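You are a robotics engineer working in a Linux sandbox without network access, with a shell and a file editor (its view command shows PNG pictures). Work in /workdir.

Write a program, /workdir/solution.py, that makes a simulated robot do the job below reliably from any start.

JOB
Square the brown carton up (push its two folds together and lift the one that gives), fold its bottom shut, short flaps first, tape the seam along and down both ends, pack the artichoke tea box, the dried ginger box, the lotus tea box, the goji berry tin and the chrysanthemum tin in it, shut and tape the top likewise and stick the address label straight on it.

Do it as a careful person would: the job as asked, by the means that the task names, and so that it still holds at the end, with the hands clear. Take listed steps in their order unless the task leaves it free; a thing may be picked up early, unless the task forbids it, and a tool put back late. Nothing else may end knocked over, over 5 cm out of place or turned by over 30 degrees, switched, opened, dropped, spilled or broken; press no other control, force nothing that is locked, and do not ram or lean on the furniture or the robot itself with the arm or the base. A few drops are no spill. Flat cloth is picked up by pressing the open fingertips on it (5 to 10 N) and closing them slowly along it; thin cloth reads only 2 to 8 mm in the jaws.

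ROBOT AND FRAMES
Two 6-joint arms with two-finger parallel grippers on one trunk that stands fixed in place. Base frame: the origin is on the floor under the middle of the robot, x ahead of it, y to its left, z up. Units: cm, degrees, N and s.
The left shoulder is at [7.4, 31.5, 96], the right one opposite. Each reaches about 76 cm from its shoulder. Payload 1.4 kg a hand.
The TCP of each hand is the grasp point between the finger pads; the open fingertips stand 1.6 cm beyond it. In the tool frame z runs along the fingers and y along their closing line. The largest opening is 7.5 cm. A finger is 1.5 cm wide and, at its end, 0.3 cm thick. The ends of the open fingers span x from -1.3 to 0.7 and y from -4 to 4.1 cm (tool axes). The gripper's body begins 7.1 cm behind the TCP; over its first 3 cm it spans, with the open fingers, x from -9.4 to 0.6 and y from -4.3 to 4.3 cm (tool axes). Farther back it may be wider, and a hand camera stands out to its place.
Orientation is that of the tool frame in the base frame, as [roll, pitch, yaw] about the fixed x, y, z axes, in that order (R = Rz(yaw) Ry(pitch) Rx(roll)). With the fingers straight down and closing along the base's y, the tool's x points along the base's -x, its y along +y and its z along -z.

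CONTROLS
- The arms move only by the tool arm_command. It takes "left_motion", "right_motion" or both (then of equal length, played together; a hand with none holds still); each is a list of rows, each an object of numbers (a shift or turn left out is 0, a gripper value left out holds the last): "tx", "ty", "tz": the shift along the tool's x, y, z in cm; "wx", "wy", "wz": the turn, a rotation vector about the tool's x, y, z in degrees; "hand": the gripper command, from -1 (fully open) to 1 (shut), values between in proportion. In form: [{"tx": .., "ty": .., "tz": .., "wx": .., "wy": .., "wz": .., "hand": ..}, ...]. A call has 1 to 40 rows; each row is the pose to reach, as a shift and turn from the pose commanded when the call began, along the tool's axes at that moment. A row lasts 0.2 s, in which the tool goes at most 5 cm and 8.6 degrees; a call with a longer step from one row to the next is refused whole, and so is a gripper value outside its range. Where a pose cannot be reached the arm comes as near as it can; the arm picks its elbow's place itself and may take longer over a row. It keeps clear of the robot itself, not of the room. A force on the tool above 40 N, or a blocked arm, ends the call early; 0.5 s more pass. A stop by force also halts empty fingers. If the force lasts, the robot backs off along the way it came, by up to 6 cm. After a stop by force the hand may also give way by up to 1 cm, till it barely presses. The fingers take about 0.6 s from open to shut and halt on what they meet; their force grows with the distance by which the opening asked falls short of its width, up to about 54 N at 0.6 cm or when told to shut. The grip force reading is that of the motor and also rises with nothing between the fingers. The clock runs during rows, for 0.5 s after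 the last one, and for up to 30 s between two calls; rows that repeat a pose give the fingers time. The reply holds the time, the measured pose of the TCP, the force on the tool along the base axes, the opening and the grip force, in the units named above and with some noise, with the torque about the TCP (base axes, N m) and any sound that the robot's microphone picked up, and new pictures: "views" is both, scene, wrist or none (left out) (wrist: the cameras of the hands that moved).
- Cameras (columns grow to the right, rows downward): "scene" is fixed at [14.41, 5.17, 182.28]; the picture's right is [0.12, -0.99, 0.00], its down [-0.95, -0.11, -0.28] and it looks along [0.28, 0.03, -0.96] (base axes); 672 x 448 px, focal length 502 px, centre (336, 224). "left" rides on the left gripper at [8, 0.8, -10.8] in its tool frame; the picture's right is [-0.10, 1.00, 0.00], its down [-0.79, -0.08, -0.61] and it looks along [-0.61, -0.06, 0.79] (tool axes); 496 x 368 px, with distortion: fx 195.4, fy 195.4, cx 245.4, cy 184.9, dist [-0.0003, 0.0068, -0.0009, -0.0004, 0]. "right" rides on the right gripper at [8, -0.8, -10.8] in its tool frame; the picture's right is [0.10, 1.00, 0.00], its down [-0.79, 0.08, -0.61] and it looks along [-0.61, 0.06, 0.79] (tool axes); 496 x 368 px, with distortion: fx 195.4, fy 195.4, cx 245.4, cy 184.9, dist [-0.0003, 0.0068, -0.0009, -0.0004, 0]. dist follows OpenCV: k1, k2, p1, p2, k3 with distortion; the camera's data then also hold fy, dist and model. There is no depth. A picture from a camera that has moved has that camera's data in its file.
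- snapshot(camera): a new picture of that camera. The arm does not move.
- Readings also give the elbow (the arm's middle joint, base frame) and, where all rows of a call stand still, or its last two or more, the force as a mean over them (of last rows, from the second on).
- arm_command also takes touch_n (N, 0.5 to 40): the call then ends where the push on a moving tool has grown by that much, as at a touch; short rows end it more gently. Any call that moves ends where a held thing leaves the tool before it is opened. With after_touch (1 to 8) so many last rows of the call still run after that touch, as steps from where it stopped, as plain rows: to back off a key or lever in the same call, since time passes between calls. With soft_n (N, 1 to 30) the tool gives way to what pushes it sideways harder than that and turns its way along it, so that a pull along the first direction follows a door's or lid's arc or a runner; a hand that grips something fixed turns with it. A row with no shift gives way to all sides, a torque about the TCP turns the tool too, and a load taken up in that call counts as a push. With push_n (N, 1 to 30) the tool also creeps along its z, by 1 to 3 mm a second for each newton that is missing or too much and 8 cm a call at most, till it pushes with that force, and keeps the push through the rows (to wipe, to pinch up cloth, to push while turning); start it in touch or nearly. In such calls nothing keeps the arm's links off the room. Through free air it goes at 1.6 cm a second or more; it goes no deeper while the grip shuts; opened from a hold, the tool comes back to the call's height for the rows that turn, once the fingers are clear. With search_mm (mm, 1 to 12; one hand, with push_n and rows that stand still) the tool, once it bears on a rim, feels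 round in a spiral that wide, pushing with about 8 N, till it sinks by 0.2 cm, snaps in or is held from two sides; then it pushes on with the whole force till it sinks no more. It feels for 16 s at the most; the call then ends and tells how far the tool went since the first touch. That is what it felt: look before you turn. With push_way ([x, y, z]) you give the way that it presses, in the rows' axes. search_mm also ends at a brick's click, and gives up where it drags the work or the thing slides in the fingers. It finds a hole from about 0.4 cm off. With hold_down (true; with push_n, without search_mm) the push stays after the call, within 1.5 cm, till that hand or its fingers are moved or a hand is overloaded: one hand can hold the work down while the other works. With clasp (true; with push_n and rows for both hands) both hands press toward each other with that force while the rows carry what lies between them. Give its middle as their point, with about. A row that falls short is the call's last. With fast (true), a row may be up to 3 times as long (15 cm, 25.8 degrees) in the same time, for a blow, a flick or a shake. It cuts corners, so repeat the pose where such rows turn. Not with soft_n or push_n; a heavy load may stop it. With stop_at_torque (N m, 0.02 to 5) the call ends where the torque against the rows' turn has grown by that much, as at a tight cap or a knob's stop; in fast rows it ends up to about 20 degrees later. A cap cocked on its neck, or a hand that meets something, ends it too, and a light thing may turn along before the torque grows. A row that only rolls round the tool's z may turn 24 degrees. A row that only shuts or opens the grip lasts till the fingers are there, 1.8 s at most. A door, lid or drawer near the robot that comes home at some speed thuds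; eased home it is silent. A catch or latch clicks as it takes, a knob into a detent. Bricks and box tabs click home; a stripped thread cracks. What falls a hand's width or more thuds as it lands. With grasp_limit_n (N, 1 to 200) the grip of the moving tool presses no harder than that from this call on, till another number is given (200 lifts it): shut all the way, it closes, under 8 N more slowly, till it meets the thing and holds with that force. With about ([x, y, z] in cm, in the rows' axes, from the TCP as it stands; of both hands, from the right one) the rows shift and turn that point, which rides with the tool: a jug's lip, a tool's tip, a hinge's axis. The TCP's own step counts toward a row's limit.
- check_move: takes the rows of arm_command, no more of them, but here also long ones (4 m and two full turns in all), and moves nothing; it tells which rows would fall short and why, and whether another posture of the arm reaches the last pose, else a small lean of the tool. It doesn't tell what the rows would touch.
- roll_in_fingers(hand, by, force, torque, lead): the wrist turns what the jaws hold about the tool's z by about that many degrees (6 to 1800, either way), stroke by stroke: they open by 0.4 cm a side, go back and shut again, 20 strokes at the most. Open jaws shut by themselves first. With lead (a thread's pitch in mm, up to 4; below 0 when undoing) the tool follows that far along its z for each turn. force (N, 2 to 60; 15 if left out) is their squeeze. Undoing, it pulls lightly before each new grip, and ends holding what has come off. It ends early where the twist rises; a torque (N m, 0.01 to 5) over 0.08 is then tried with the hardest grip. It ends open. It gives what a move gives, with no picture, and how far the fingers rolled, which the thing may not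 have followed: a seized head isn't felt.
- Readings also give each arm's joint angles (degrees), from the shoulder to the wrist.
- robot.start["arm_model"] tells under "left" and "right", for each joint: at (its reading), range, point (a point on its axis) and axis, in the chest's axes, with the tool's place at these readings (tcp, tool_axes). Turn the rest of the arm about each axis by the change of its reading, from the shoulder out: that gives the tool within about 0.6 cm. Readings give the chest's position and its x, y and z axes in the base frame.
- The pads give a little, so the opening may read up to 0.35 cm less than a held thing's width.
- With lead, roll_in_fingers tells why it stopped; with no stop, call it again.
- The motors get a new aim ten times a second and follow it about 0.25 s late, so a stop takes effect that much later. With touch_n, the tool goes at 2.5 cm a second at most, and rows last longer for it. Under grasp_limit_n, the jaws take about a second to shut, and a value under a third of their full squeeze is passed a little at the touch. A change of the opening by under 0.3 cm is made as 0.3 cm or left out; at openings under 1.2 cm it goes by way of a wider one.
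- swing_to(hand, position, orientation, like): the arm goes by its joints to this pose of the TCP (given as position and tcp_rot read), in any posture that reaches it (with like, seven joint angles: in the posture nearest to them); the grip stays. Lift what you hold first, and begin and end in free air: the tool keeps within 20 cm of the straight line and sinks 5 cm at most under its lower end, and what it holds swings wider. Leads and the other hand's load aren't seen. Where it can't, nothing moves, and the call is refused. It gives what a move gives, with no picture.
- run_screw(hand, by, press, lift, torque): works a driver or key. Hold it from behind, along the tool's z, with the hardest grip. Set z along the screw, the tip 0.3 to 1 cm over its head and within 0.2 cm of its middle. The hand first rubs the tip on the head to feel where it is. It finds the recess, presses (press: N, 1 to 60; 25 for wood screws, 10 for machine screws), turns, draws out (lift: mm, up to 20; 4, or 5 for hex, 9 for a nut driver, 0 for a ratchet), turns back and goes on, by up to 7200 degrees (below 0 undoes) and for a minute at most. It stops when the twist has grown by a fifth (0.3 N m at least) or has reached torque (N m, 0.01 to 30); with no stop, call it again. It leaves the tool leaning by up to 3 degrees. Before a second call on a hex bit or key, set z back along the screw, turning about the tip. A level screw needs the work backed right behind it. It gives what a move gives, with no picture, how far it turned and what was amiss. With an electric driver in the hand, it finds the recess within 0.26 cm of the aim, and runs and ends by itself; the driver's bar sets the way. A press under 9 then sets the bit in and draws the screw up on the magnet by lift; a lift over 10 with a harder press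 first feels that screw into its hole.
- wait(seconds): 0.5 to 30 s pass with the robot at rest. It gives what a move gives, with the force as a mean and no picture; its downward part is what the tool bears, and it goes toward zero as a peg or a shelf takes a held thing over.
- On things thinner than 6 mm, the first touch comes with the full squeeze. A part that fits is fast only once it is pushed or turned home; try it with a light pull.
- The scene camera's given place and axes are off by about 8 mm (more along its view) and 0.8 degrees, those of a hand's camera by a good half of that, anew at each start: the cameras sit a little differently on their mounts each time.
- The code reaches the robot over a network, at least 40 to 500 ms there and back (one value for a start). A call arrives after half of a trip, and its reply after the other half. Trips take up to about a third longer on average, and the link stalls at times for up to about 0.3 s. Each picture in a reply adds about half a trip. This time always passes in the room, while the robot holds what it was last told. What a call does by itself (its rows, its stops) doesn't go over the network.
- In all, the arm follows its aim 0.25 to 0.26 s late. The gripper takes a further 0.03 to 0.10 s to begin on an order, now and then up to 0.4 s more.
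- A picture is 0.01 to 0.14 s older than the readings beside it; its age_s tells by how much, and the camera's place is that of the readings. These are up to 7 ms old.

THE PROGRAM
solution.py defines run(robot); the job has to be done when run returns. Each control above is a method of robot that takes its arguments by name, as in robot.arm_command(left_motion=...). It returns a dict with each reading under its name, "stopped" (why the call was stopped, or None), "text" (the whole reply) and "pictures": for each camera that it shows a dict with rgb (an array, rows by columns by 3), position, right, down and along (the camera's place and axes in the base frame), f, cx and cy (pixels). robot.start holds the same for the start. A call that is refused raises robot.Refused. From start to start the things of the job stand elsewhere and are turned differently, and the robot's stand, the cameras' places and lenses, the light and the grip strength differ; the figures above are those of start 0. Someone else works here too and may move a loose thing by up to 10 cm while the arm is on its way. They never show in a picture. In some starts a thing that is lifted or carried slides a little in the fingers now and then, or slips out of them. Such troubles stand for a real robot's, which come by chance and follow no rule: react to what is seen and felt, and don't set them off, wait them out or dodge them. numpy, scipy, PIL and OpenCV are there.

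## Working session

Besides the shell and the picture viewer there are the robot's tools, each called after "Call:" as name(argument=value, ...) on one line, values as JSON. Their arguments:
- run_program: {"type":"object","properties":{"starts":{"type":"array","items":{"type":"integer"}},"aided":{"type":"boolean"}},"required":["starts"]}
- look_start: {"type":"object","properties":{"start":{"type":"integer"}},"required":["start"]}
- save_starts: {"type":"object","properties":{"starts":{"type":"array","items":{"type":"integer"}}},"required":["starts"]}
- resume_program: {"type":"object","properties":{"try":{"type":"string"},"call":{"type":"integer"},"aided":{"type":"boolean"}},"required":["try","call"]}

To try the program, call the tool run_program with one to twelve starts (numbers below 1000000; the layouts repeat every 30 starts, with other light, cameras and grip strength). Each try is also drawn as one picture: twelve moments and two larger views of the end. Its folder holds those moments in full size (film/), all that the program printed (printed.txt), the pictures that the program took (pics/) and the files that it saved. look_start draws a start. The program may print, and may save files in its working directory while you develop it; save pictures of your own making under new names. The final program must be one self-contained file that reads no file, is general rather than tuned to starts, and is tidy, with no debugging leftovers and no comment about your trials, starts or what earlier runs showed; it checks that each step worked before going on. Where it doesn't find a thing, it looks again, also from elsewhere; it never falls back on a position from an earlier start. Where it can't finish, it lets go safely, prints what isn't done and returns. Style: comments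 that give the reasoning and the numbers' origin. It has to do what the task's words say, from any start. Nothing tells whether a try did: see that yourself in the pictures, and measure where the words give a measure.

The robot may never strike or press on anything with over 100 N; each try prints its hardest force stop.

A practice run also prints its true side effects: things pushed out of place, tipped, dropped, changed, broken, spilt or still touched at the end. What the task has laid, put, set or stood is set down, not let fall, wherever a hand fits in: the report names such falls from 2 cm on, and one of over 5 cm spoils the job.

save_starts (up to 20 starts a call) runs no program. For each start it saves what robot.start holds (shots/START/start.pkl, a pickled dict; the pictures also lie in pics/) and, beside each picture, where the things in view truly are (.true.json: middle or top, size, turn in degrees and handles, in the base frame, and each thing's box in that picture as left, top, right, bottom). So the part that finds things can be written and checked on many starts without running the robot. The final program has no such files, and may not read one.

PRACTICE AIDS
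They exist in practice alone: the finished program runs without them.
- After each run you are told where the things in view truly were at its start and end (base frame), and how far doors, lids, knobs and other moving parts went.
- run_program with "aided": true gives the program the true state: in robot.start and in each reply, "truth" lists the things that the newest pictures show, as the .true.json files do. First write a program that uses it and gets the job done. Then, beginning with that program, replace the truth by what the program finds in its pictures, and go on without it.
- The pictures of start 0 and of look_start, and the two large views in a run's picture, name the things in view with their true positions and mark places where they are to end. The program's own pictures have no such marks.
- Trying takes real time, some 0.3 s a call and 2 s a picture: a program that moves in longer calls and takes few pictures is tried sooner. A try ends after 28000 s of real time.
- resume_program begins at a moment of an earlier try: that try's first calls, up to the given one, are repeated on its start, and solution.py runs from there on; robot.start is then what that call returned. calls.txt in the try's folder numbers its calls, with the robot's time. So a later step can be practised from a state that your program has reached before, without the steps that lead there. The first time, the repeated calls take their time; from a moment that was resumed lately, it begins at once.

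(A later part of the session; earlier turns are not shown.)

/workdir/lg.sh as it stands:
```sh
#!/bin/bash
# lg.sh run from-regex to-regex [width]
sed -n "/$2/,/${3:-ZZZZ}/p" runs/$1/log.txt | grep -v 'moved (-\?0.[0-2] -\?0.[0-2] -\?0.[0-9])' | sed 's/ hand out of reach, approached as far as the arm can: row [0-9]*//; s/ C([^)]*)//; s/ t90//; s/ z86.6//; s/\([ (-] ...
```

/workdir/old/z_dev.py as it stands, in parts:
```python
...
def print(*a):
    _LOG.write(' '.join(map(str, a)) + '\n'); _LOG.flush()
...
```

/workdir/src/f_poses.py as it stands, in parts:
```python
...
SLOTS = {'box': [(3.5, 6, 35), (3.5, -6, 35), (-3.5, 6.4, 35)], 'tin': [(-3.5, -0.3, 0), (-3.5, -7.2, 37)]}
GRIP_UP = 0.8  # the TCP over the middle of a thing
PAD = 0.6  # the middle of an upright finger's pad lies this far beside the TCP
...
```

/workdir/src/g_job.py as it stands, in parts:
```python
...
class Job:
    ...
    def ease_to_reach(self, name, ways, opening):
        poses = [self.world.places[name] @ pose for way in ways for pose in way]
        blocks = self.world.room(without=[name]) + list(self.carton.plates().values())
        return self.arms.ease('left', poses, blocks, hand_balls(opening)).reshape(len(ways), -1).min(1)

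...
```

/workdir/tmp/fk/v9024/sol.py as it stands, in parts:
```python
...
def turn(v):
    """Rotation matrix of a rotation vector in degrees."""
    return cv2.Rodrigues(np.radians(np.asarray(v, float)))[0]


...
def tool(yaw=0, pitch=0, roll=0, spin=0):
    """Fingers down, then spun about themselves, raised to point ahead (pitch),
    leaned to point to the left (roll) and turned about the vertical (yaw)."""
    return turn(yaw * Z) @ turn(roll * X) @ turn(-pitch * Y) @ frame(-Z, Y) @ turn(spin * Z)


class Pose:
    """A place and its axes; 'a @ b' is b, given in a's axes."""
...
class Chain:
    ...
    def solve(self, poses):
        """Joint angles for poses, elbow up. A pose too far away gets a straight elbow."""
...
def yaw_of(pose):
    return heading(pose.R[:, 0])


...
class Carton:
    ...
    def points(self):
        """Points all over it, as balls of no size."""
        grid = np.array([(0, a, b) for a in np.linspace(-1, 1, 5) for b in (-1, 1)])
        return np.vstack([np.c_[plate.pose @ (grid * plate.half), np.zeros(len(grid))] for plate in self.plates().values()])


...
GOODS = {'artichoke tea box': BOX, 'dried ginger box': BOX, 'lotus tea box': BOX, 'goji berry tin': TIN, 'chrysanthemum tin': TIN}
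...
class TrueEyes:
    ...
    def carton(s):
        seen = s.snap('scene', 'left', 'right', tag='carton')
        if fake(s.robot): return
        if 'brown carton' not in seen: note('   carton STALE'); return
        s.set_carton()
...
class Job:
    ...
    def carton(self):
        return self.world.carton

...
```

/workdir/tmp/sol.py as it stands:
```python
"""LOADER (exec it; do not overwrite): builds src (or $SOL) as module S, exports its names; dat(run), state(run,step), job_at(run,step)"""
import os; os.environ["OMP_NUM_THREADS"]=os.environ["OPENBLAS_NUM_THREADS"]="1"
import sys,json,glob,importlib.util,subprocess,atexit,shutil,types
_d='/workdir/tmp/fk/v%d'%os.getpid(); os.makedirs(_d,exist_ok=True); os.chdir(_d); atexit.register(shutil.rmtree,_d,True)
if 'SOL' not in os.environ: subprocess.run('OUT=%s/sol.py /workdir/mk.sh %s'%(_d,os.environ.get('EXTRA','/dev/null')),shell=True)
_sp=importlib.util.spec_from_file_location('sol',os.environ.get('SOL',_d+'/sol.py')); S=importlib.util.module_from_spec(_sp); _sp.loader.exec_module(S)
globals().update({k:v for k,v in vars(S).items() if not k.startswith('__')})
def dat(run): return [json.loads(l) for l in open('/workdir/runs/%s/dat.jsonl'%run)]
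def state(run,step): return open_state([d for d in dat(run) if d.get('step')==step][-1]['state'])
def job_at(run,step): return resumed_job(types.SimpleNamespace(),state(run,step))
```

```bash
cd /workdir; cat src/b_arm.py; cat src/d_things.py
```

```text
# ---------------------------------------------------------------- the arms' shape and reach

JOINTS = [0, 1, 3, 4, 5, 6]  # the third of the seven readings belongs to no joint
SQUARE = vec(0, 0, 90, 0, 90, 0)  # the posture with the upper arm upright and the rest pointing ahead
WRIST = vec(-4.45, 0, -16.7)  # where the last two axes cross, in the tool frame (arm model)


def beads(a, b, radius, count):
    """Balls (x, y, z, radius) in a row."""
    return np.c_[np.linspace(a, b, count), np.full(count, radius)]


def hand_balls(opening):
    """The gripper in its tool frame: two wedge-shaped fingers, the body and the camera on its stalk."""
    balls = [beads((8, 0, -10.8), (9, 0, -12.2), 2, 2), beads((1, 0, -13), (6, 0, -13), 1, 3)]
    for s in (1, -1):
        y = s * opening / 2
        balls += [beads((-0.3, y, 1.1), (-0.3, y + s, -6), 0.8, 5), beads((-1.6, y, -0.8), (-7.6, y + s, -6), 0.8, 5),
                  beads((-8.2, 3.4 * s, -7.8), (-0.7, 3.3 * s, -8.3), 1.6, 4), [(-7.9, 3.4 * s, -7.6, 2.2)]]
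    return np.vstack(balls)


class Chain:
    """Kinematics of one arm, from the robot's own arm model. Joint angles come in rows."""

    def __init__(self, start, side):
        model, chest = start['arm_model'][side], np.array(start['chest position'])
        self.zero = np.array(model['at'])[JOINTS]
        self.low, self.high = np.array(model['range'])[JOINTS].T
        self.points = np.array(model['point'])[JOINTS] + chest
        self.axes = np.array([unit(model['axis'][j]) for j in JOINTS])
        self.tcp = Pose(np.array(model['tcp']) + chest, nearest_rotation(np.array(model['tool_axes']).T))
        self.points, self.axes, self.tcp, self.zero = *self.links(SQUARE), self.pose(SQUARE), SQUARE
        _, shoulder, elbow, bend, _, _ = self.points
        wrist = self.tcp @ WRIST
        self.upper, self.fore, self.stub = norm(elbow - shoulder), norm(bend - elbow), norm(wrist - bend)
        self.straight = math.degrees(math.asin((bend - elbow)[2] / self.fore))
        self.low[2] = self.straight + 10  # the elbow keeps some bend, so that it can still give
        # The links as the scene camera shows them, by the joint that each one follows.
        self.balls = {1: beads(shoulder + 9 * Z, elbow, 4.5, 4),
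                      2: beads(elbow + [3, 0, 5], bend, 4, 6),
                      3: beads(wrist + 6 * Z, wrist, 3.6, 2),
                      4: beads(wrist + 3 * X, wrist + 6 * X, 3.4, 2)}

    def frames(self, Q):
        """For each joint, how its link has turned and shifted from the square posture."""
        angles = np.radians(np.atleast_2d(Q) - self.zero)[:, :, None, None]
        R, t, frames = np.eye(3), np.zeros(3), []
        for j, (point, axis) in enumerate(zip(self.points, self.axes)):
            K = np.cross(np.eye(3), axis)
            own = np.eye(3) + np.sin(angles[:, j]) * K + (1 - np.cos(angles[:, j])) * (K @ K)
            t, R = t + (R @ (point - own @ point)[..., None])[..., 0], R @ own
            frames.append((R, t))
        return frames

    def links(self, q):
        frames = self.frames(q)
        return (np.array([R[0] @ point + t[0] for (R, t), point in zip(frames, self.points)]),
                np.array([R[0] @ axis for (R, _), axis in zip(frames, self.axes)]))

    def poses(self, Q):
        return [Pose(t, R) @ self.tcp for R, t in zip(*self.frames(Q)[-1])]

    def pose(self, q):
        return self.poses(q)[0]

    def solve(self, poses):
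        """Joint angles for poses, elbow up. A pose too far away gets a straight elbow."""
        R, wrist = np.array([p.R for p in poses]), np.array([p @ WRIST for p in poses]) - self.points[0]
        base = np.arctan2(wrist[:, 1], wrist[:, 0])
        out = np.c_[np.cos(base), np.sin(base), 0 * base]
        along = R[:, :, 2]
        pitch = np.arctan2(-along[:, 2], (along * out).sum(1))
        sway = np.arcsin(np.clip((along * np.cross(Z, out)).sum(1), -1, 1))
        under = -np.sin(pitch)[:, None] * out - np.cos(pitch)[:, None] * Z
        roll = np.arctan2((np.cross(R[:, :, 0], under) * along).sum(1), (R[:, :, 0] * under).sum(1))
        shoulder = self.points[1] - self.points[0]
        r = np.hypot(*wrist.T[:2]) - shoulder[0] - self.stub * np.cos(pitch)
        z = wrist[:, 2] - shoulder[2] + self.stub * np.sin(pitch)
        bend = np.arccos(np.clip((r * r + z * z - self.upper ** 2 - self.fore ** 2) / (2 * self.upper * self.fore), -1, 1))
        lean = np.arctan2(r, z) - np.arctan2(self.fore * np.sin(bend), self.upper + self.fore * np.cos(bend))
        elbow = bend + math.radians(self.straight)
        sense = np.sign(self.axes[0, 2])  # the two arms count these three joints as mirror images
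        return np.degrees(np.c_[sense * base, lean, elbow, pitch - lean - elbow + np.pi / 2, np.pi / 2 - sense * sway, -sense * roll])

    def margin(self, Q):
        """Degrees left to the nearest joint limit."""
        return np.minimum(Q - self.low, self.high - Q).min(-1)

    def body(self, Q, hand):
        """The arm's balls and those given in the tool frame, as (postures, balls, 4)."""
        frames = self.frames(Q)
        parts = [*self.balls.items(), (5, np.c_[self.tcp @ hand[:, :3], hand[:, 3]])]
        centres = np.concatenate([b[:, :3] @ frames[j][0].transpose(0, 2, 1) + frames[j][1][:, None] for j, b in parts], 1)
        radii = np.concatenate([b[:, 3] for _, b in parts])
        return np.dstack([centres, np.broadcast_to(radii, centres.shape[:2])])


class Block:
    """A box to keep clear of: its middle's pose and its size."""

    def __init__(self, pose, size):
        self.pose, self.half = pose, np.asarray(size, float) / 2

    def gap(self, balls):
        d = abs(self.pose.inv() @ balls[..., :3]) - self.half
        return (np.linalg.norm(np.maximum(d, 0), axis=-1) + np.minimum(d.max(-1), 0) - balls[..., 3]).min(-1)


def gap_between(a, b):
    """The least gap between two sets of balls, posture by posture."""
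    squares = (a[..., :3] ** 2).sum(-1)[:, :, None] + (b[..., :3] ** 2).sum(-1)[:, None] - 2 * a[..., :3] @ b[..., :3].transpose(0, 2, 1)
    return (np.sqrt(np.maximum(squares, 0)) - a[:, :, None, 3] - b[:, None, :, 3]).min((1, 2))


# ---------------------------------------------------------------- the things (sizes in cm)

TABLE = 74.0
LONG, WIDE, HIGH, FLAP, CARD = 22.0, 15.0, 10.1, 7.6, 0.35  # the carton: inside length and width, walls, flaps, card
SPRUNG = 52  # degrees that a folded long flap keeps when it is let go
FLAT = 2  # degrees between the walls of the flat carton
OUT = dict(near=-X, left=Y, far=X, right=-Y)  # its walls, as it stands before the robot
ENDS = dict(upper=1, lower=-1)


def spot(x, y, yaw):
    return Pose([x, y, TABLE], turn(yaw * Z))


def yaw_of(pose):
    return heading(pose.R[:, 0])


def hinge(wall):
    """Where a flap turns, seen from the middle of the rim. The short flaps lie one card lower."""
    return OUT[wall] * (WIDE + CARD) / 2 if wall in ('near', 'far') else OUT[wall] * (LONG + CARD) / 2 - CARD * Z


def on_flap(wall, angle, along, off=0):
    """A point so far along a flap that is folded in by an angle, and so far off its middle plane."""
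    return hinge(wall) + along * (Z * cos(angle) - OUT[wall] * sin(angle)) + off * flap_normal(wall, angle)


def flap_normal(wall, angle):
    return OUT[wall] * cos(angle) + Z * sin(angle)


class Carton:
    """The carton as twelve plates. Its own axes: x across, y along the seam, z to the upper end.
    While it lies, that end points at the robot and the far wall is on top."""

    def __init__(self, place, lying=True, shear=FLAT):
        self.place, self.lying, self.shear = place, lying, shear
        self.flaps = {(end, wall): 0.0 for end in ENDS for wall in OUT}

    def copy(self, **changes):
        twin = Carton(self.place, self.lying, self.shear)
        twin.flaps = dict(self.flaps)
        vars(twin).update(changes)
        return twin

    @property
    def shut(self):
        """With one end folded shut it cannot shear."""
        return 90 in self.flaps.values()

    @property
    def pose(self):
        if self.lying:
            return self.place @ Pose((CARD + WIDE / 2 * sin(self.shear)) * Z, turn(-90 * Y))
        return self.place + (HIGH / 2 + (CARD / 2 if self.flaps['lower', 'near'] else FLAP)) * Z

    @property
    def rim(self):
        return self.pose @ Pose(HIGH / 2 * Z)

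    def rim_at(self, wall):
        """The rim's axes as one wall has them: an end wall turns with the shear."""
        middle = Pose(OUT[wall] * LONG / 2)
        return self.rim @ middle @ Pose(R=turn((self.shear - 90) * (wall in SIDES) * Z)) @ middle.inv()

    @property
    def floor(self):
        """Under the middle of the wall that it lies on."""
        return self.place @ Pose(WIDE / 2 * cos(self.shear) * Y)

    def set_flaps(self, angle, *walls):
        self.flaps.update({('upper', wall): angle for wall in walls})

    def turn_over(self):
        """Name its parts anew once it lies with the other end toward the robot."""
        mirror = dict(near='far', far='near', left='left', right='right')
        self.flaps = {(end, wall): self.flaps['lower' if end == 'upper' else 'upper', mirror[wall]] for end, wall in self.flaps}
        self.lying = True

    def plates(self):
        """Each wall and flap as a block whose x is its outward normal."""
        slant = vec(sin(self.shear), -cos(self.shear), 0)
        plates, pose = {}, self.pose
        for wall, out in OUT.items():
            if wall in ('near', 'far'):
                normal, middle, size, width = out, out[0] * slant * WIDE / 2, (CARD, LONG, HIGH), LONG
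            else:
                normal, middle, size, width = out[1] * np.cross(Z, slant), out * LONG / 2, (CARD, WIDE, HIGH - 2 * CARD), WIDE - 2 * CARD
            own = pose @ Pose(middle + normal * CARD / 2, np.column_stack([normal, np.cross(Z, normal), Z]))
            plates[wall] = Block(own, size)
            for end, sign in ENDS.items():
                fold = Pose(sign * size[2] / 2 * Z, turn(-sign * self.flaps[end, wall] * Y))
                plates[end, wall] = Block(own @ fold @ Pose(sign * FLAP / 2 * Z), (CARD, width, FLAP))
        return plates

    def as_seen(self):
        """The same with one lid for the flaps of an end that is shut, as its seam hardly shows."""
        plates = self.plates()
        for end, sign in ENDS.items():
            if all(self.flaps[end, wall] == 90 for wall in OUT):
                plates = {key: plate for key, plate in plates.items() if key[0] != end}
                plates[end] = Block(self.pose @ Pose(sign * HIGH / 2 * Z), (WIDE + 2 * CARD, LONG + CARD, CARD))
        return plates

    def points(self):
        """Points all over it, as balls of no size."""
        grid = np.array([(0, a, b) for a in np.linspace(-1, 1, 5) for b in (-1, 1)])
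        return np.vstack([np.c_[plate.pose @ (grid * plate.half), np.zeros(len(grid))] for plate in self.plates().values()])


# The tape gun's axes: from the middle of its roller, x away from the handle, y toward the roll, z along the roller.
ROLLER_R, GUN_HALF = 1.25, 2.9
GUN_BLOCKS = [((-10.5, 5.9, 0), (10.6, 10.6, 5.8)), ((-2.1, 0.9, 0), (6.8, 4.4, 5.8)), ((-23, 3.1, 0), (13, 2.4, 3))]
GUN_BALLS = np.vstack([beads((0, 0, -1.6), (0, 0, 1.6), ROLLER_R, 2), beads((-3, 1, -1.2), (-3, 1, 1.2), 1.7, 2),
                       beads((-17, 3.1, 0), (-28.5, 3.1, 0), 1.6, 5),
                       [(-10.4 + 2.4 * cos(a), 6 + 2.4 * sin(a), 0, 3) for a in range(0, 360, 60)]])
GUN_WEIGHT, GUN_BALANCE = 4.9, vec(-15.5, 3.8, 0)

BOX, TIN = vec(7.8, 4.6, 4.0), vec(5.3, 5.3, 4.0)
GOODS = {'artichoke tea box': BOX, 'dried ginger box': BOX, 'lotus tea box': BOX, 'goji berry tin': TIN, 'chrysanthemum tin': TIN}
GRIPPED = {'tape gun': 2.2, 'address label': 0, **{name: size[1] for name, size in GOODS.items()}}  # the opening that holds each
BOARD_TOP = TABLE + 0.8  # the goods stand on a cutting board

# The label's axes: from its middle, x along it into the feeder.
LABEL = vec(11.4, 7.6, 0.04)
LABEL_TOP = TABLE + 7.5
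FEEDER, FEEDER_PLACE = vec(10.7, 11.9, 7.3), Pose([2.95, 0, -3.85])

# The table's axes start at its near left corner, and the instruction board's under the middle of its foot.
TABLE_OUTLINE = [(0, 0), (0, -84.4), (32.3, -105.2), (59.8, -105.2), (59.8, 0)]
BOARD, BOARD_LEAN = vec(0.3, 42.2, 30.4), Pose(R=turn(29 * Y)) @ Pose(15.2 * Z)

# What to keep clear of, as (pose, size) in each thing's axes. With the table go the ornament on it and the water cooler beside it.
BLOCKS = {'table': [(Pose([50, -15, 3]), (18, 20, 8)), (Pose([49, -12, 6]), (11, 12, 12)), (Pose([50, 20, 6]), (45, 34, 90))],
          'instruction board': [(BOARD_LEAN, BOARD + 1)],
          'tape gun': [(Pose(middle), size) for middle, size in GUN_BLOCKS],
          'label feeder': [(Pose(-0.4 * X), FEEDER + [1, 0, 0.4])],
          'address label': [(Pose(), LABEL + 0.4 * Z)],
          **{name: [(Pose(), size)] for name, size in GOODS.items()}}
ROBOT = [Block(Pose([4.5, 0, 87]), (24, 84, 5)), Block(Pose([0, 0, 120]), (8, 8, 70))]  # its base plate and camera mast


class World:
    """Where everything was last seen or put."""

    def __init__(self):
        self.carton = None
        self.places = {}  # of the other things, by name
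        self.holder = {}  # the hand that holds a thing; its place is then in that tool's frame

    def room(self, without=()):
        """What stands on and around the table, but for the carton."""
        return ROBOT + [Block(place @ pose, size) for name, place in self.places.items()
                        if name not in without and name not in self.holder for pose, size in BLOCKS[name]]

    def table(self):
        return Block(self.places['table'] @ Pose([30, -52, -2]), (60, 104, 4))

    def obstacles(self):
        if not self.carton:  # nothing is known yet, but nothing on the table is higher than this
            return ROBOT + [Block(Pose([60, 0, TABLE]), (80, 130, 16))]
        return self.room() + [self.table()] + list(self.carton.plates().values())

    def from_edge(self, points):
        """How far points lie inside the table's near edge and its cut right corner."""
        x, y, _ = np.moveaxis(self.places['table'].inv() @ points[..., :3], -1, 0)
        return np.minimum(x, (y + 84) * cos(32) + x * sin(32))
```

```bash
cd /workdir; cat > tmp/q1.py <<'E'
exec(open('/workdir/tmp/sol.py').read())
j=job_at('059_start159',7)
for n,p in j.world.places.items(): print(n, p.p.round(1), round(yaw_of(p)))
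print('carton', j.carton.place.p.round(1), yaw_of(j.carton.place))
ch=j.arms.chain['left']; print(ch.points[0], ch.low, ch.high)
name='dried ginger box'
place=j.world.places[name]; size=GOODS[name]
print(SLOTS)
for pitch in sorted({s[2] for s in SLOTS['box']}):
  yaws = np.add.outer((0, 180), (-20, -10, 0, 10, 20)).ravel()
  ways = np.array([(yaw, lean) for yaw in yaws for lean in (-10,0,10)])
  upright = Pose(R=tool(0, pitch)) @ Pose(PAD * (pitch == 0) * X)
  steps = [upright @ Pose(-7 * Z) + 3 * Z, upright + 4.5 * Z, upright]
  for yaw,lean in ways:
    if lean: continue
    lead=[Pose(GRIP_UP * Z, turn(yaw * Z) @ turn(lean * X)) @ step for step in steps]
    Q=ch.solve([place@p for p in lead])
    print(pitch,yaw,lean,Q[0].round(),Q[-1].round(), j.ease_to_reach(name,[lead+[lead[-1]+7*Z]],size[1]+1.6).round(1))
E
python3 tmp/q1.py; grep -n "SLOTS" -B6 -A14 src/f_poses.py | sed -n 1,60p
```

```text
table [30.7 47.6 74. ] 0
instruction board [67.3 -9.2 74. ] -1
tape gun [35.1 15.6 76.9] -91
address label [ 55.6 -32.9  81.5] 9
label feeder [ 58.7 -32.4  77.6] 9
artichoke tea box [65.8 31.5 76.8] 89
dried ginger box [40.1 21.2 76.8] 32
lotus tea box [51.  31.6 76.8] -91
goji berry tin [63.6 20.8 76.8] 3
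chrysanthemum tin [53.6 20.7 76.8] 3
carton [42.3  1.1 74. ] -33.22459718683135
[ 5.99 30.01 91.89] [-148.          -88.           23.75636973  -88.            2.         -118.        ] [173. 118. 175.  88. 178. 118.]
{'box': [(3.5, 6, 35), (3.5, -6, 35), (-3.5, 6.4, 35)], 'tin': [(-3.5, -0.3, 0), (-3.5, -7.2, 37)]}
35 -20 0 [ 24.  -0. 136.  15. 110.  31.] [ 20.  21. 137.  -9. 107.  27.] [-3.7]
35 -10 0 [ 27.   3. 132.  20. 116.  43.] [ 21.  22. 134.  -3. 113.  37.] [-3.7]
35 0 0 [ 29.   7. 127.  27. 120.  56.] [ 22.  24. 130.   3. 118.  49.] [-3.7]
35 10 0 [ 30.  11. 121.  35. 123.  68.] [ 23.  26. 126.  12. 121.  61.] [-3.7]
35 20 0 [ 31.  16. 114.  44. 125.  81.] [ 24.  28. 121.  21. 124.  73.] [-3.2]
35 160 0 [   9.   54.   56.  103.   78. -163.] [  11.   52.   82.   80.   77. -161.] [-5.6]
35 170 0 [   7.   51.   61.   99.   74. -156.] [   9.   50.   84.   77.   73. -153.] [-4.7]
35 180 0 [   5.   48.   67.   95.   70. -149.] [   8.   48.   88.   72.   68. -145.] [-3.8]
35 190 0 [   3.   44.   73.   89.   66. -141.] [   7.   46.   92.   67.   64. -137.] [-2.8]
35 200 0 [   1.   40.   80.   83.   63. -132.] [   6.   43.   96.   61.   61. -127.] [-2.3]
153-    return [first, first + 1.5 * Z, middle + (arc[0].p[2] - 1.5 - middle.p[2]) * Z] + arc
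154-
155-
156-FLOOR = 1.5 * CARD - HIGH  # of the upright carton, below its rim
157-# Places in the carton as (x, y, pitch), in two rows. The hand is 20 cm long in a 22 cm opening,
158-# so it reaches the ends pitched, with its camera toward the middle.
159:SLOTS = {'box': [(3.5, 6, 35), (3.5, -6, 35), (-3.5, 6.4, 35)], 'tin': [(-3.5, -0.3, 0), (-3.5, -7.2, 37)]}
160-GRIP_UP = 0.8  # the TCP over the middle of a thing
161-PAD = 0.6  # the middle of an upright finger's pad lies this far beside the TCP
162-OVER_FLAPS = HIGH + FLAP + 1
163-
164-
165-def packing(slot, up=0):
166-    """The hand comes down in the middle. Below, it leans so that its outer finger runs along the wall
167-    and the wrist's motor keeps off the far flap."""
168-    x, y, pitch = slot
169-    share = np.interp(up, [5, 11], [1, 0])
170-    lean = share * (12 if x > 0 else -8) + np.interp(up, [11, OVER_FLAPS], [0, 14])
171-    return Pose([share * x, y, FLOOR + BOX[2] / 2 + GRIP_UP + 0.3 + up], turn(-lean * Y) @ tool(90 * np.sign(y), pitch))
172-
173-
```

View /workdir/runs/059_start159/film.png

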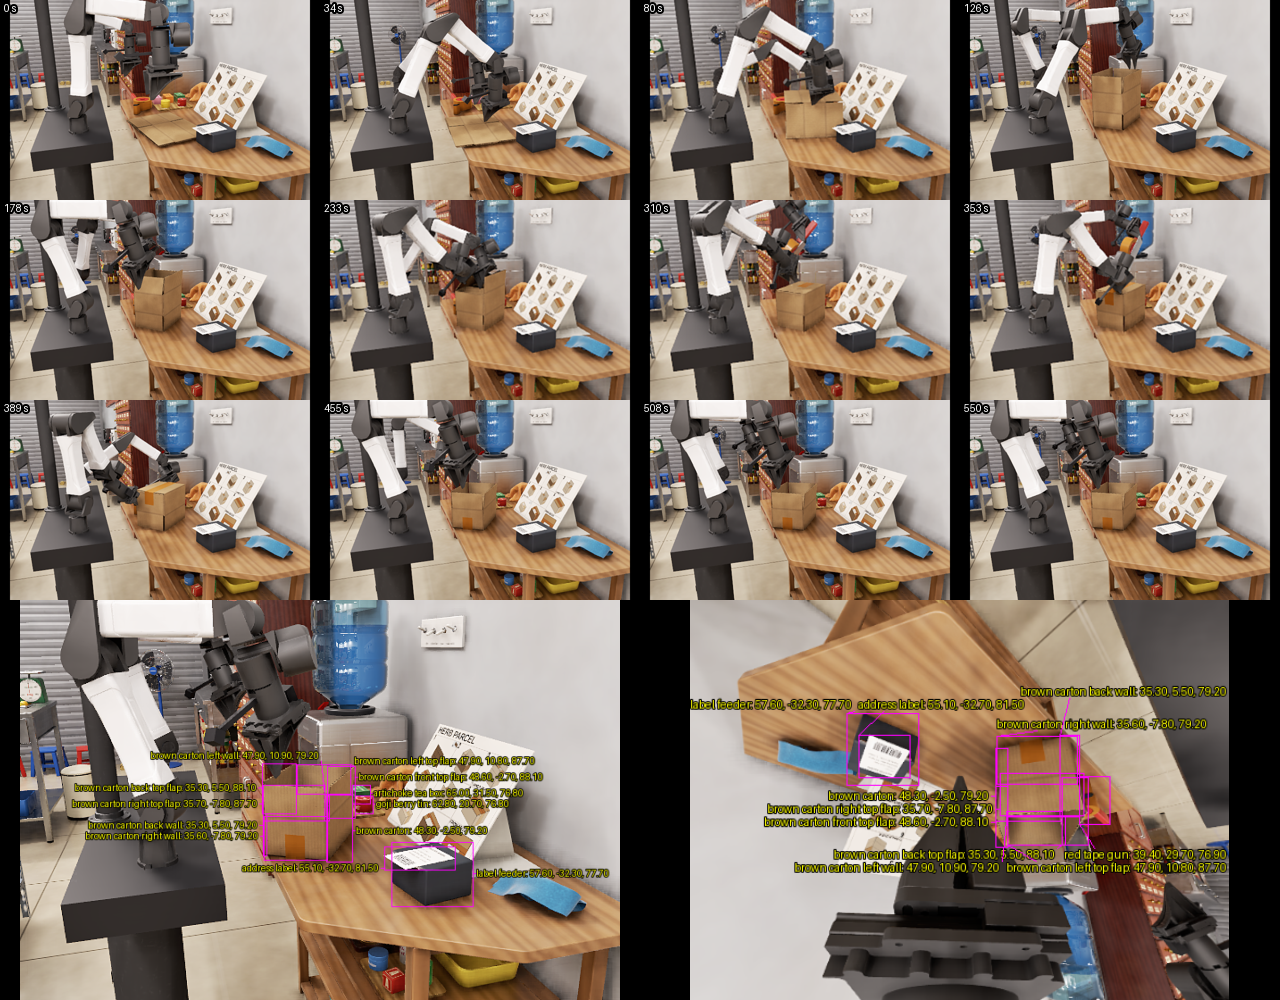

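```bash
cd /workdir; ./lg.sh 059_start159 "== 0" "== 1" | cut -c1-220 | head -30; sed -n 1,416p src/e_fit.py
```

```text
== 0 finding the things: call 1, clock 1, cpu .0
missing []
5  see carton q0.75/270  (44.5 -8.2 12.0) sh2 f[0,0,0,0] D(-.7 .1 0) t0 bw=178
5  see tape g q0.79/142  (34.9 15.2 76.9 -90.1) D(-.5 -.3 .0 .1)
5  see addres q0.87/60  (55.5 -32.7 81.5 9.1) D(-.4 0 .0 -.1)
5  see artich q0.56/33  (65.5 31.9 76.8 85.7) D(-.5 -.4 .0 4.3)
5  see dried  q0.61/16  (40.5 21.6 76.8 37.8) D(17.1 9.9 .0 52.2)
5  see lotus  q0.82/41  (50.7 31.8 76.8 -89.9) D(-.5 -.3 .0 -.1)
5  see goji b q0.88/31  (63.5 21.1 76.8 3.0) D(-.7 -.4 .0 .0)
5  see chrysa q0.87/33  (53.3 21.1 76.8 3.0) D(-.5 -.4 .0 .0)
== 1 squaring the carton: call 6, clock 10, cpu 4.4


# ---------------------------------------------------------------- finding things, and the arms' own errors

CAMERAS = ('scene', *SIDES)
GOODS_COLOURS = dict(zip(GOODS, ('green', 'orange', 'pink', 'red', 'yellow')))
SHAPES = {
    'table': [Part(prism(TABLE_OUTLINE, -2.9, 0), Pose(), 'wood'), Part(cuboid(16, 18, 6), Pose([51, -14, 3]), None)],  # with the ornament on it
    'instruction board': [Part(cuboid(*BOARD), BOARD_LEAN, 'white')],
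    'tape gun': [Part(cylinder(3.8, -0.05, 0.05), Pose([-10.55, 5.85, 2.45]), 'red'), Part(cylinder(5.33, -2.4, 2.4), Pose([-10.55, 5.85, 0]), 'orange'),
                 Part(cuboid(12.9, 2, 2.85), Pose([-23, 3.1, 0]), 'red'), Part(cylinder(1.15, -0.05, 0.05), Pose(2.6 * Z), 'dark'),
                 Part(cuboid(6.8, 4.4, 4.8), Pose([-2.1, 0.9, 0]), None)],
    'label feeder': [Part(cuboid(*FEEDER), Pose(), 'dark')],
    'address label': [Part(cuboid(*LABEL), Pose(), 'white')],
    **{name: [Part(cuboid(*BOX) if size is BOX else cylinder(TIN[0] / 2, -2, 2), Pose(), GOODS_COLOURS[name])] for name, size in GOODS.items()}}
# The pointed end of a finger, from its inner face, and the rest of the hand, which hides what lies behind it.
FINGER = [(1.55, 0.6, -0.55, 0.26), (-0.7, 0.6, -2.25, 0.67), (-3.2, 0.6, -4, 1.64)]  # sections: z, x of the front and the rear, thickness
FINGERS = [(sign, Solid(np.array([corner for z, front, rear, thick in piece for corner in ((front, 0, z), (rear, 0, z), (front, sign * thick, z))])))
           for sign in (1, -1) for piece in zip(FINGER, FINGER[1:])]
PALM, FINGER_ROOT = Part(cuboid(10.2, 11.5, 10.8), Pose([-4.3, 0, -11.7]), None), cuboid(10, 3, 3.4)


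TINS = [name for name, size in GOODS.items() if size is TIN]
# Each thing's height over the table, and the turns to try in a search.
LOOSE = {'tape gun': (GUN_HALF, np.arange(-180, 180, 8)), 'address label': (LABEL_TOP - TABLE, np.arange(-84, 85, 12)),
         **{name: (BOARD_TOP - TABLE + 2, np.zeros(1) if name in TINS else np.arange(-90, 90, 15)) for name in GOODS}}
SLIDE = vec(0.3, 0.1, 0.3, 0.5, 0.9, 0.5)  # how a thing may sit in the fingers: their pads fix three of its six freedoms


def moved(pose, by):
    """A pose shifted (cm) and turned about its own origin (degrees)."""
    return Pose(pose.p + by[:3], turn(by[3:6]) @ pose.R)


def on_table(shift, yaw, lift=0):
    """A doubt of a thing that stands on something."""
    return vec(shift, shift, lift, 0, 0, yaw)


def carton_doubt(shift, yaw, shear=0.5, flaps=0):
    return np.r_[on_table(shift, yaw), shear, np.broadcast_to(flaps, 4)]


class Eyes:
    """Fits the outlines of known shapes to the pictures. One Kalman filter estimates all at once: the things'
    places, how each camera sits on its mount, and what the joints' readings are off by. A hand's camera
    sees its own fingers, so it ties the true fingertips to the things."""

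    def __init__(self, robot, arms, world):
        self.robot, self.arms, self.world = robot, arms, world
        self.casts = {}
        self.mount = {s: arms.read[s].inv() @ View(s, robot.start['pictures'][s]).read for s in SIDES}
        self.skew = {name: np.zeros(6) for name in CAMERAS}
        self.slots, self.cov = {}, np.zeros((0, 0))
        self.views, self.seen, self.postures, self.left_out = [], {}, {}, set()
        self.doubt('scene', (0.8, 0.8, 1.6, 0.8, 0.8, 0.8))
        for side in SIDES:
            self.doubt(side, (0.4, 0.4, 0.9, 0.5, 0.5, 0.5))
            self.doubt(side + ' arm', (1.5, 1.5, 1.8, 2.2, 2, 1.8))
        # The fingers start wide open, which tells how far away the camera sits.
        self.fit([View(s, robot.start['pictures'][s]) for s in SIDES], (14, 6, 4))

    # ------------------------------------------------------------ what is estimated

    def doubt(self, name, sigma, anew=False):
        """Add to the uncertainty of something, or start it anew."""
        if name not in self.slots:
            self.slots[name] = len(self.cov) + np.arange(len(sigma))
            self.cov = np.pad(self.cov, (0, len(sigma)))
        slot = self.slots[name]
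        if anew:
            self.settle(slot)
        self.cov[slot, slot] += np.square(sigma)

    def settle(self, slot):
        self.cov[slot], self.cov[:, slot] = 0, 0

    def nudge(self, name, by):
        if name in CAMERAS:
            self.skew[name] = self.skew[name] + by
        elif name.endswith(' arm'):
            self.arms.fault[name[:-4]] = self.arms.fault[name[:-4]] + by
        elif name == 'carton':  # as any thing, and then its shear and its upper flaps
            carton = self.world.carton
            carton.place = moved(carton.place, by)
            floor, carton.shear = carton.floor, carton.shear + by[6]
            carton.place = floor @ Pose(-WIDE / 2 * cos(carton.shear) * Y)
            for wall, angle in zip(OUT, by[7:]):
                carton.flaps['upper', wall] += angle * (carton.flaps['upper', wall] != 90)  # a shut one stays shut
        elif name in self.world.holder:
            self.world.places[name] = moved(Pose(), by) @ self.world.places[name]
        elif name in self.world.places:
            self.world.places[name] = moved(self.world.places[name], by)

    def parts(self, name):
        world = self.world
        if name == 'carton':
            plates = world.carton.as_seen() if world.carton else {}
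            return [Part(cuboid(*2 * plate.half), plate.pose, 'card', name) for key, plate in plates.items() if key not in self.left_out]
        if name in SIDES:
            place, half = self.arms.pose(name), self.arms.width(name) / 2
            shapes = [Part(solid, Pose(sign * half * Y), 'finger') for sign, solid in FINGERS] + [PALM]
            shapes += [Part(FINGER_ROOT, Pose([-4.3, sign * (half + 1.5), -4.8]), None) for sign in (1, -1)]
        else:
            place, shapes = self.place(name), SHAPES[name]
        return [Part(part.solid, place @ part.pose, part.material, name) for part in shapes]

    def camera(self, view):
        nominal = view.read if view.name == 'scene' else self.arms.pose(view.name) @ self.mount[view.name]
        return nominal @ moved(Pose(), self.skew[view.name])

    def everything(self, view):
        """Only a hand's own camera is near enough to make out its fingers."""
        return [part for name in ['carton', *self.world.places] + [view.name] * (view.name in SIDES) for part in self.parts(name)]

    # ------------------------------------------------------------ fitting

    def take(self, *cameras):
        arms, self.views = self.arms, []
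        for name in cameras:
            reply = self.robot.snapshot(camera=name)
            trace(self.arms, 'snapshot', reply); dump(pic=name, n=DEV['n'], tag='', expect=expected(self.world))  #D
            view = View(name, reply['pictures'][name])
            if name in SIDES:  # the arm may have crept since its last reading
                arms.read[name] = view.read @ self.mount[name].inv()
            if name not in self.casts:
                self.casts[name] = view.colour_cast()
            view.cast = self.casts[name]
            self.hide_arms(view)
            self.views.append(view)
        return self.views

    def hide_arms(self, view):
        arms, camera = self.arms, self.camera(view)
        balls = np.vstack([arms.chain[s].body(arms.chain[s].solve([arms.pose(s)]), hand_balls(arms.width(s)))[0] for s in SIDES if s != view.name])
        view.hide(camera, balls, [part for s in SIDES for part in self.parts(s)])

    def rates(self, view):
        """How fast each part moves past the camera with each number of the filter, as a twist about the base's origin."""
        def frames(name):
            owners = {name, name[:-4], *(held for held, side in self.world.holder.items() if name == side + ' arm')}
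            return [self.camera(view)] + [part.pose for owner in present if owner in owners for part in self.parts(owner)], owners

        parts = self.everything(view)
        present, rates = list(dict.fromkeys(part.owner for part in parts)), np.zeros((len(parts), 6, len(self.cov)))
        for name, slot in self.slots.items():
            before, owners = frames(name)
            for k in np.flatnonzero(self.cov[slot, slot]):
                step = 0.01 * np.eye(len(slot))[k]
                self.nudge(name, step)
                after, _ = frames(name)
                self.nudge(name, -step)
                spins = np.array([b.R @ a.R.T for a, b in zip(before, after)])[:, [2, 0, 1], [1, 2, 0]]
                twists = np.c_[[b.p - a.p for a, b in zip(before, after)] - np.cross(spins, [a.p for a in before]), spins] / 0.01
                rates[[part.owner in owners for part in parts], :, slot[k]] = twists[1:]
                rates[:, :, slot[k]] -= twists[0]
        return rates

    def measure(self, view, rates, reach):
        """For each point of the outlines: how it moves with the filter's numbers, the edges near it, and how much it counts."""
        self.hide_arms(view)
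        parts = self.everything(view)
        outline = Outline(view, self.camera(view), parts)
        lever = np.c_[outline.outward, np.cross(outline.points, outline.outward)] * outline.scale[:, None]
        noise = np.hypot(0.7, 0.1 * outline.scale)  # pixels: the picture's, and a millimetre of the shapes'
        worth = 1 / (2 + np.bincount(outline.part)[outline.part] / 12)  # the points of one part err alike
        owners = np.array([part.owner for part in parts])[outline.part]
        return (np.einsum('ni,nij->nj', lever, rates[outline.part]), *outline.match(view, reach), noise, worth, owners, outline.inner)

    def fit(self, views, reaches=(26, 9, 4)):
        """Each point takes the edge that suits best, first loosely and then ever more strictly."""
        rates, total = [self.rates(view) for view in views], np.zeros(len(self.cov))
        for reach in reaches:
            slopes, offsets, strengths, noise, worth, owners, inner = map(
                np.concatenate, zip(*[self.measure(view, rate, reach) for view, rate in zip(views, rates)]))
            spread = np.minimum(((slopes @ self.cov) * slopes).sum(1), (reach / 2.2) ** 2)
            step = np.zeros(len(total))
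            for loose in (1, 1, 0.6, 0.35, 0.2, 0.1, 0.05, 0, 0):
                variance = noise ** 2 + loose * spread
                chances = strengths * np.exp(-(offsets - (slopes @ step)[:, None]) ** 2 / (3 * variance[:, None]))
                shares = chances / (0.12 + chances.sum(1, keepdims=True)) * (worth / variance)[:, None]
                gain = np.linalg.solve(np.eye(len(total)) + self.cov @ (slopes.T * shares.sum(1) @ slopes), self.cov)
                step = gain @ (slopes.T @ ((shares * offsets).sum(1) + shares.sum(1) * (slopes @ total))) - total
            total += step
            for name, slot in self.slots.items():
                self.nudge(name, step[slot])
        self.cov = (gain + gain.T) / 2
        found, counts = np.minimum(chances.max(1) / 0.35, 1), np.where(inner, 0.3, 1)
        self.seen = {name: (found @ (counts * (owners == name)), counts[owners == name].sum()) for name in set(owners)}

    def fit_all(self, views, reach=26):
        """The scene camera goes first: it errs least, and brings the hands' cameras within reach of the right edges."""
        self.fit([view for view in views if view.name == 'scene'] or views, (reach, 5))
        self.fit(views, (max(reach, 14), 8, 4))

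    def quality(self, name):
        """The share of a thing's outline that the last fit found, marked down where little of it is in view."""
        found, points = self.seen.get(name, (0, 0))
        return found / (points + 4)

    def evidence(self):
        """An outline in the right place is found to about 0.72 of its length, and one in a wrong place to about 0.38."""
        return sum(found - 0.55 * points for found, points in self.seen.values())

    def search(self, views, name, shifts, changes):
        """Move a thing to where its material lies within its outline and not beyond. Tries each change at each shift."""
        anchor, best = self.parts(name)[0].pose.p, (-np.inf, None)
        for change in changes:
            self.nudge(name, change)
            parts = self.parts(name)
            ways = shifts + (anchor - parts[0].pose.p) * (name != 'carton' and name not in self.world.holder)
            scores = np.zeros(len(ways))
            for view in views:
                camera = self.camera(view)
                outline = Outline(view, camera, parts, everywhere=True)
                outer = np.flatnonzero(~outline.inner)
                stride = len(outer) // 50 + 1
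                outer = outer[::stride]
                for material in set(outline.material[outer]):
                    pick = outer[outline.material[outer] == material]
                    within, beyond = (view.project(camera, ways[:, None] + outline.points[pick] + gap * outline.outward[pick]) for gap in (-0.8, 0.8))
                    clear = view.inside(within) & view.inside(beyond) & view.free(within) & view.free(beyond)
                    scores += stride * ((sample(view.map(material), within) ** 2 - sample(view.map(material), beyond) ** 2 - 0.2) * clear).sum(1)
            self.nudge(name, -change)
            if scores.max() > best[0]:
                best = scores.max(), change + np.pad(ways[scores.argmax()], (0, len(change) - 3))
        self.nudge(name, best[1])

    def search_carton(self, views, span_x, span_y):
        self.search(views, 'carton', grid(span_x, span_y), turns(range(-48, 49, 6), 11))
        self.search(views, 'carton', grid(1.5, 1.5, 0.5), turns((-4, -2, 0, 2, 4), 11))

    def sweep(self, views, name, angles, within=200):
        """Search the table for a thing, wherever its material shows and no other thing accounts for that."""
        part = self.parts(name)[0]
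        others = [other for other in self.everything(views[0]) if other.owner not in (name, 'label feeder', 'carton') and other.material != 'wood']
        points = self.world.places['table'] @ (grid(32, 54) + [30, -52, part.pose.p[2] - TABLE])
        shows = np.zeros(len(points), bool)
        for view in views:
            camera = self.camera(view)
            pixels = view.project(camera, points)
            like = sample(view.map(part.material), pixels.reshape(65, -1, 2))
            shows |= ((cv2.dilate(like, np.ones((3, 3))).ravel() > 0.7) & view.inside(pixels) & view.free(pixels)
                      & np.isinf(entries(others, camera.p, points).min(1)))
        for block in self.world.room(without=(name, 'label feeder')):
            shows &= block.gap(np.c_[points, np.full(len(points), 2)][:, None]) > (0 if part.material == 'orange' else -4)
        shifts = points[shows] - part.pose.p
        self.search(views, name, np.vstack([0 * X, shifts[np.linalg.norm(shifts, axis=1) < within]]), turns(angles))
        self.search(views, name, grid(1.5, 1.5, 0.5), turns((-6, -3, 0, 3, 6)))

    def save(self):
        return copy.deepcopy((self.world.carton, self.world.places, self.skew, self.arms.fault, self.slots, self.cov, self.seen))

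    def restore(self, state):
        self.world.carton, self.world.places, self.skew, self.arms.fault, self.slots, self.cov, self.seen = copy.deepcopy(state)

    # ------------------------------------------------------------ looking

    def survey(self):
        """Find everything: the big things from above, which sets the hands' cameras right, and then the small
        ones in all pictures, since the arms hide some from above. Gives the names of those not found."""
        world, views = self.world, self.take(*CAMERAS)
        world.carton, world.places = None, {'table': spot(28, 50, 0)}
        self.doubt('table', on_table(2, 1.5), anew=True)
        self.search(views[:1], 'table', grid(16, 16), turns((0,)))
        middle = world.places['table'] @ Pose([25, -52, 0])
        world.places['instruction board'] = middle @ Pose(13 * X)
        self.doubt('instruction board', on_table(1.5, 4), anew=True)
        self.search(views[:1], 'instruction board', grid(12, 12), turns(range(-16, 17, 4)))
        world.carton = Carton(middle @ Pose(-9 * X))
        self.doubt('carton', carton_doubt(1.5, 5), anew=True)
        self.search_carton(views[:1], 16, 32)
        self.fit(views[:1])
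        self.fit(views[1:])
        for name, (height, _) in LOOSE.items():
            world.places[name] = middle + height * Z
            self.find(views, name)
        self.fit(views, (12, 6, 4))
        # All else is built on the table and the carton, so more is asked of them.
        return [name for name in ('table', 'carton') if self.quality(name) < 0.58] + [name for name in LOOSE if not self.sure(name)]

    def find(self, views, name, within=200):
        place = self.world.places[name]
        self.doubt(name, on_table(1.2, 8 * (name not in TINS)), anew=True)
        self.sweep(views, name, LOOSE[name][1] - (wrap(yaw_of(self.world.places[name]), 180) if name == 'address label' else 0), within)
        if name in GOODS and within < 200 and place.gap(self.world.places[name])[0] > 3:  # it may be off the cutting board now
            self.doubt(name, on_table(0, 0, 0.4))
        if name == 'address label' and abs(self.world.places[name].p[2] - LABEL_TOP) < 1:
            self.world.places['label feeder'] = self.world.places[name] @ FEEDER_PLACE
            self.doubt('label feeder', on_table(1.2, 5), anew=True)

    def sure(self, name):
        """Well matched, and by edges that fix its turn (the gun's round roll alone does not)."""
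        yaw = self.slots[name][5]
        return self.quality(name) > (0.5 if name == 'carton' else 0.42) and self.cov[yaw, yaw] < (5 if name in GOODS else 2) ** 2

    def place(self, name):
        place, holder = self.world.places[name], self.world.holder.get(name)
        return self.arms.pose(holder) @ place if holder else place

    def look(self, name, views, enough, searches, guesses=()):
        """Fit everything from where it is believed to be, first to the nearest edges and then to farther ones too, and
        again after each guess. Unless the thing then matches well enough, also after each search. Keep the best."""
        for side in SIDES:  # the joints' errors change with the posture, by up to 0.6 degrees
            posture = np.array(self.arms.reply[side + '_joint angles'])
            self.doubt(side + ' arm', np.full(6, min(0.6, 0.1 + norm(posture - self.postures.get(side, posture)) / 150)))
            self.postures[side] = posture
        before, results = self.save(), []
        for change, reach in [(None, 6), (None, 26)] + [(change, 14) for change in (*guesses, *searches)]:
            if change in searches and self.quality(name) > enough:
                break
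            self.restore(before)
            if change:
                change(views)
            self.fit_all(views, reach)
            handicap = 0.035 * self.seen.get(name, (0, 0))[1] * bool(change)  # things mostly stay where they are
            results.append((self.evidence() - handicap, len(results), self.save()))
            self.restore(max(results)[2])
        DEV['second'] = '%d/%d' % (max(results)[1], len(results))  #D

    def accept(self, name, before):
        """A fit that failed would mislead the next one."""
        if not self.sure(name):
            DEV['second'] += ' NO q%.2f %s ' % (self.quality(name), off_truth(self.world.carton) if name == 'carton' else '')  #D
            self.restore(before)
            self.seen = {}
        return self.sure(name)

    def look_at(self, name, *cameras, within=15):
        """Someone may have moved it by 10 cm."""
        self.doubt(name, on_table(0.7, 5 * (name not in TINS)))
        before = self.save()
        self.look(name, self.take(*cameras), 0.86, [lambda views: self.find(views, name, within)])
        return self.accept(name, before)

    def look_at_held(self, name, was):
        """In the last pictures. Too little of it shows for a free fit, so that is only for a thing that has clearly slid."""
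        views = [view for view in self.views if view.name in ('scene', self.world.holder[name])]
        slides = np.array([(x, 0, z, 0, angle, 0) for x in range(-3, 4) for z in (-1, 0, 1) for angle in range(-24, 25, 8)], float)
        self.world.places[name] = was
        for sigma in (SLIDE, 2.5 * SLIDE):
            self.doubt(name, sigma, anew=True)
            before = self.save()
            self.look(name, views, 0.5, [lambda views: self.search(views, name, np.zeros((1, 3)), slides)])
            if was.gap(self.world.places[name])[1] < 2:
                break
        return self.accept(name, before)

    def look_at_carton(self, others=(), scan=(), within=11):
        """others: the other states that it may be in. scan: the flaps that may stand at any angle."""
        def suppose(state, views, search=False):
            self.world.carton = state.copy()
            self.doubt('carton', carton_doubt(1, 4, 0.5 if state.shut else 3, 4), anew=True)
            if search:
                self.search_carton(views, within, within)

        carton, guesses, before, views = self.world.carton.copy(), [], self.save(), self.take(*CAMERAS)
        if scan:
            sprung = carton.copy()
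            sprung.set_flaps(SPRUNG, *[wall for wall in ('near', 'far') if wall in scan and carton.flaps['upper', wall] > 72])
            guesses = [functools.partial(self.scan_flaps, scan)] + [functools.partial(suppose, sprung)] * (sprung.flaps != carton.flaps)
        suppose(carton, views)
        self.look('carton', views, 0.62, [functools.partial(suppose, state, search=True) for state in (carton, *others)], guesses)
        best = self.world.carton.copy()
        if self.quality('carton') < 0.62 or best.place.gap(carton.place)[0] > 3:  # it has parallel edges some 2 cm apart, and the fit may have caught the wrong ones
            suppose(best, views)
            self.look('carton', views, 0.68, [functools.partial(suppose, best.copy(place=best.place @ Pose(2.2 * out))) for out in OUT.values()])
        self.settle(self.slots['carton'][7:])  # the hands will move the flaps
        return self.accept('carton', before)

    def scan_flaps(self, walls, views):
        """Fit the carton without these flaps, and then try each at every angle."""
        def score(wall, angle):
            flaps['upper', wall], total = angle, 0
            for view in views:
                outline = Outline(view, self.camera(view), self.parts('carton'))
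                offsets, strengths = outline.match(view, 6)
                total += (np.minimum((strengths * np.exp(-(offsets / 3.5) ** 2)).max(1) / 0.35, 1) - 0.5) @ np.where(outline.inner, 0.3, 1)
            return total

        self.world.carton.set_flaps(0, *walls)
        self.left_out = {('upper', wall) for wall in walls}
        self.fit_all(views, 14)
        flaps = self.world.carton.flaps
        for wall in walls:
            self.left_out.discard(('upper', wall))
            flaps['upper', wall] = max(range(-14, 91, 8), key=functools.partial(score, wall))
        self.settle(self.slots['carton'][7:])
        self.doubt('carton', carton_doubt(0.3, 1, 0, 4))

    def values(self, image_of, points, normal):
        """A row for each of the last pictures: its values at points on a surface, or NaN where it does not show them well."""
        rows = []
        for view in self.views:
            camera = self.camera(view)
            pixels, rays = view.project(camera, points), camera.p - points
            shown = (view.inside(pixels) & view.free(pixels) & (rays @ normal > 0.25 * np.linalg.norm(rays, axis=1))
                     & (entries(self.everything(view), camera.p, points + 0.3 * normal).min(1) > 1))
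            rows.append(np.where(shown, sample(image_of(view), pixels[None])[0], np.nan))
        return np.array(rows)

    def shows(self, material, points, normal):
        return np.fmax.reduce(self.values(lambda view: view.map(material), points, normal))

    def tint(self, points, aside, normal):
        """How much redder points are than the card on either side of them."""
        here, *beside = (self.values(lambda view: view.chroma[..., 0], points + k * aside, normal) for k in (0, 1, -1))
        return np.fmax.reduce(here - (np.fmin(*beside) + np.fmax(*beside)) / 2)


def grid(span_x, span_y, step=1.0):
    return np.array([(x, y, 0) for x in np.arange(-span_x, span_x + 0.01, step) for y in np.arange(-span_y, span_y + 0.01, step)])


def turns(angles, size=6):
    return np.outer(angles, np.eye(size)[5])
```

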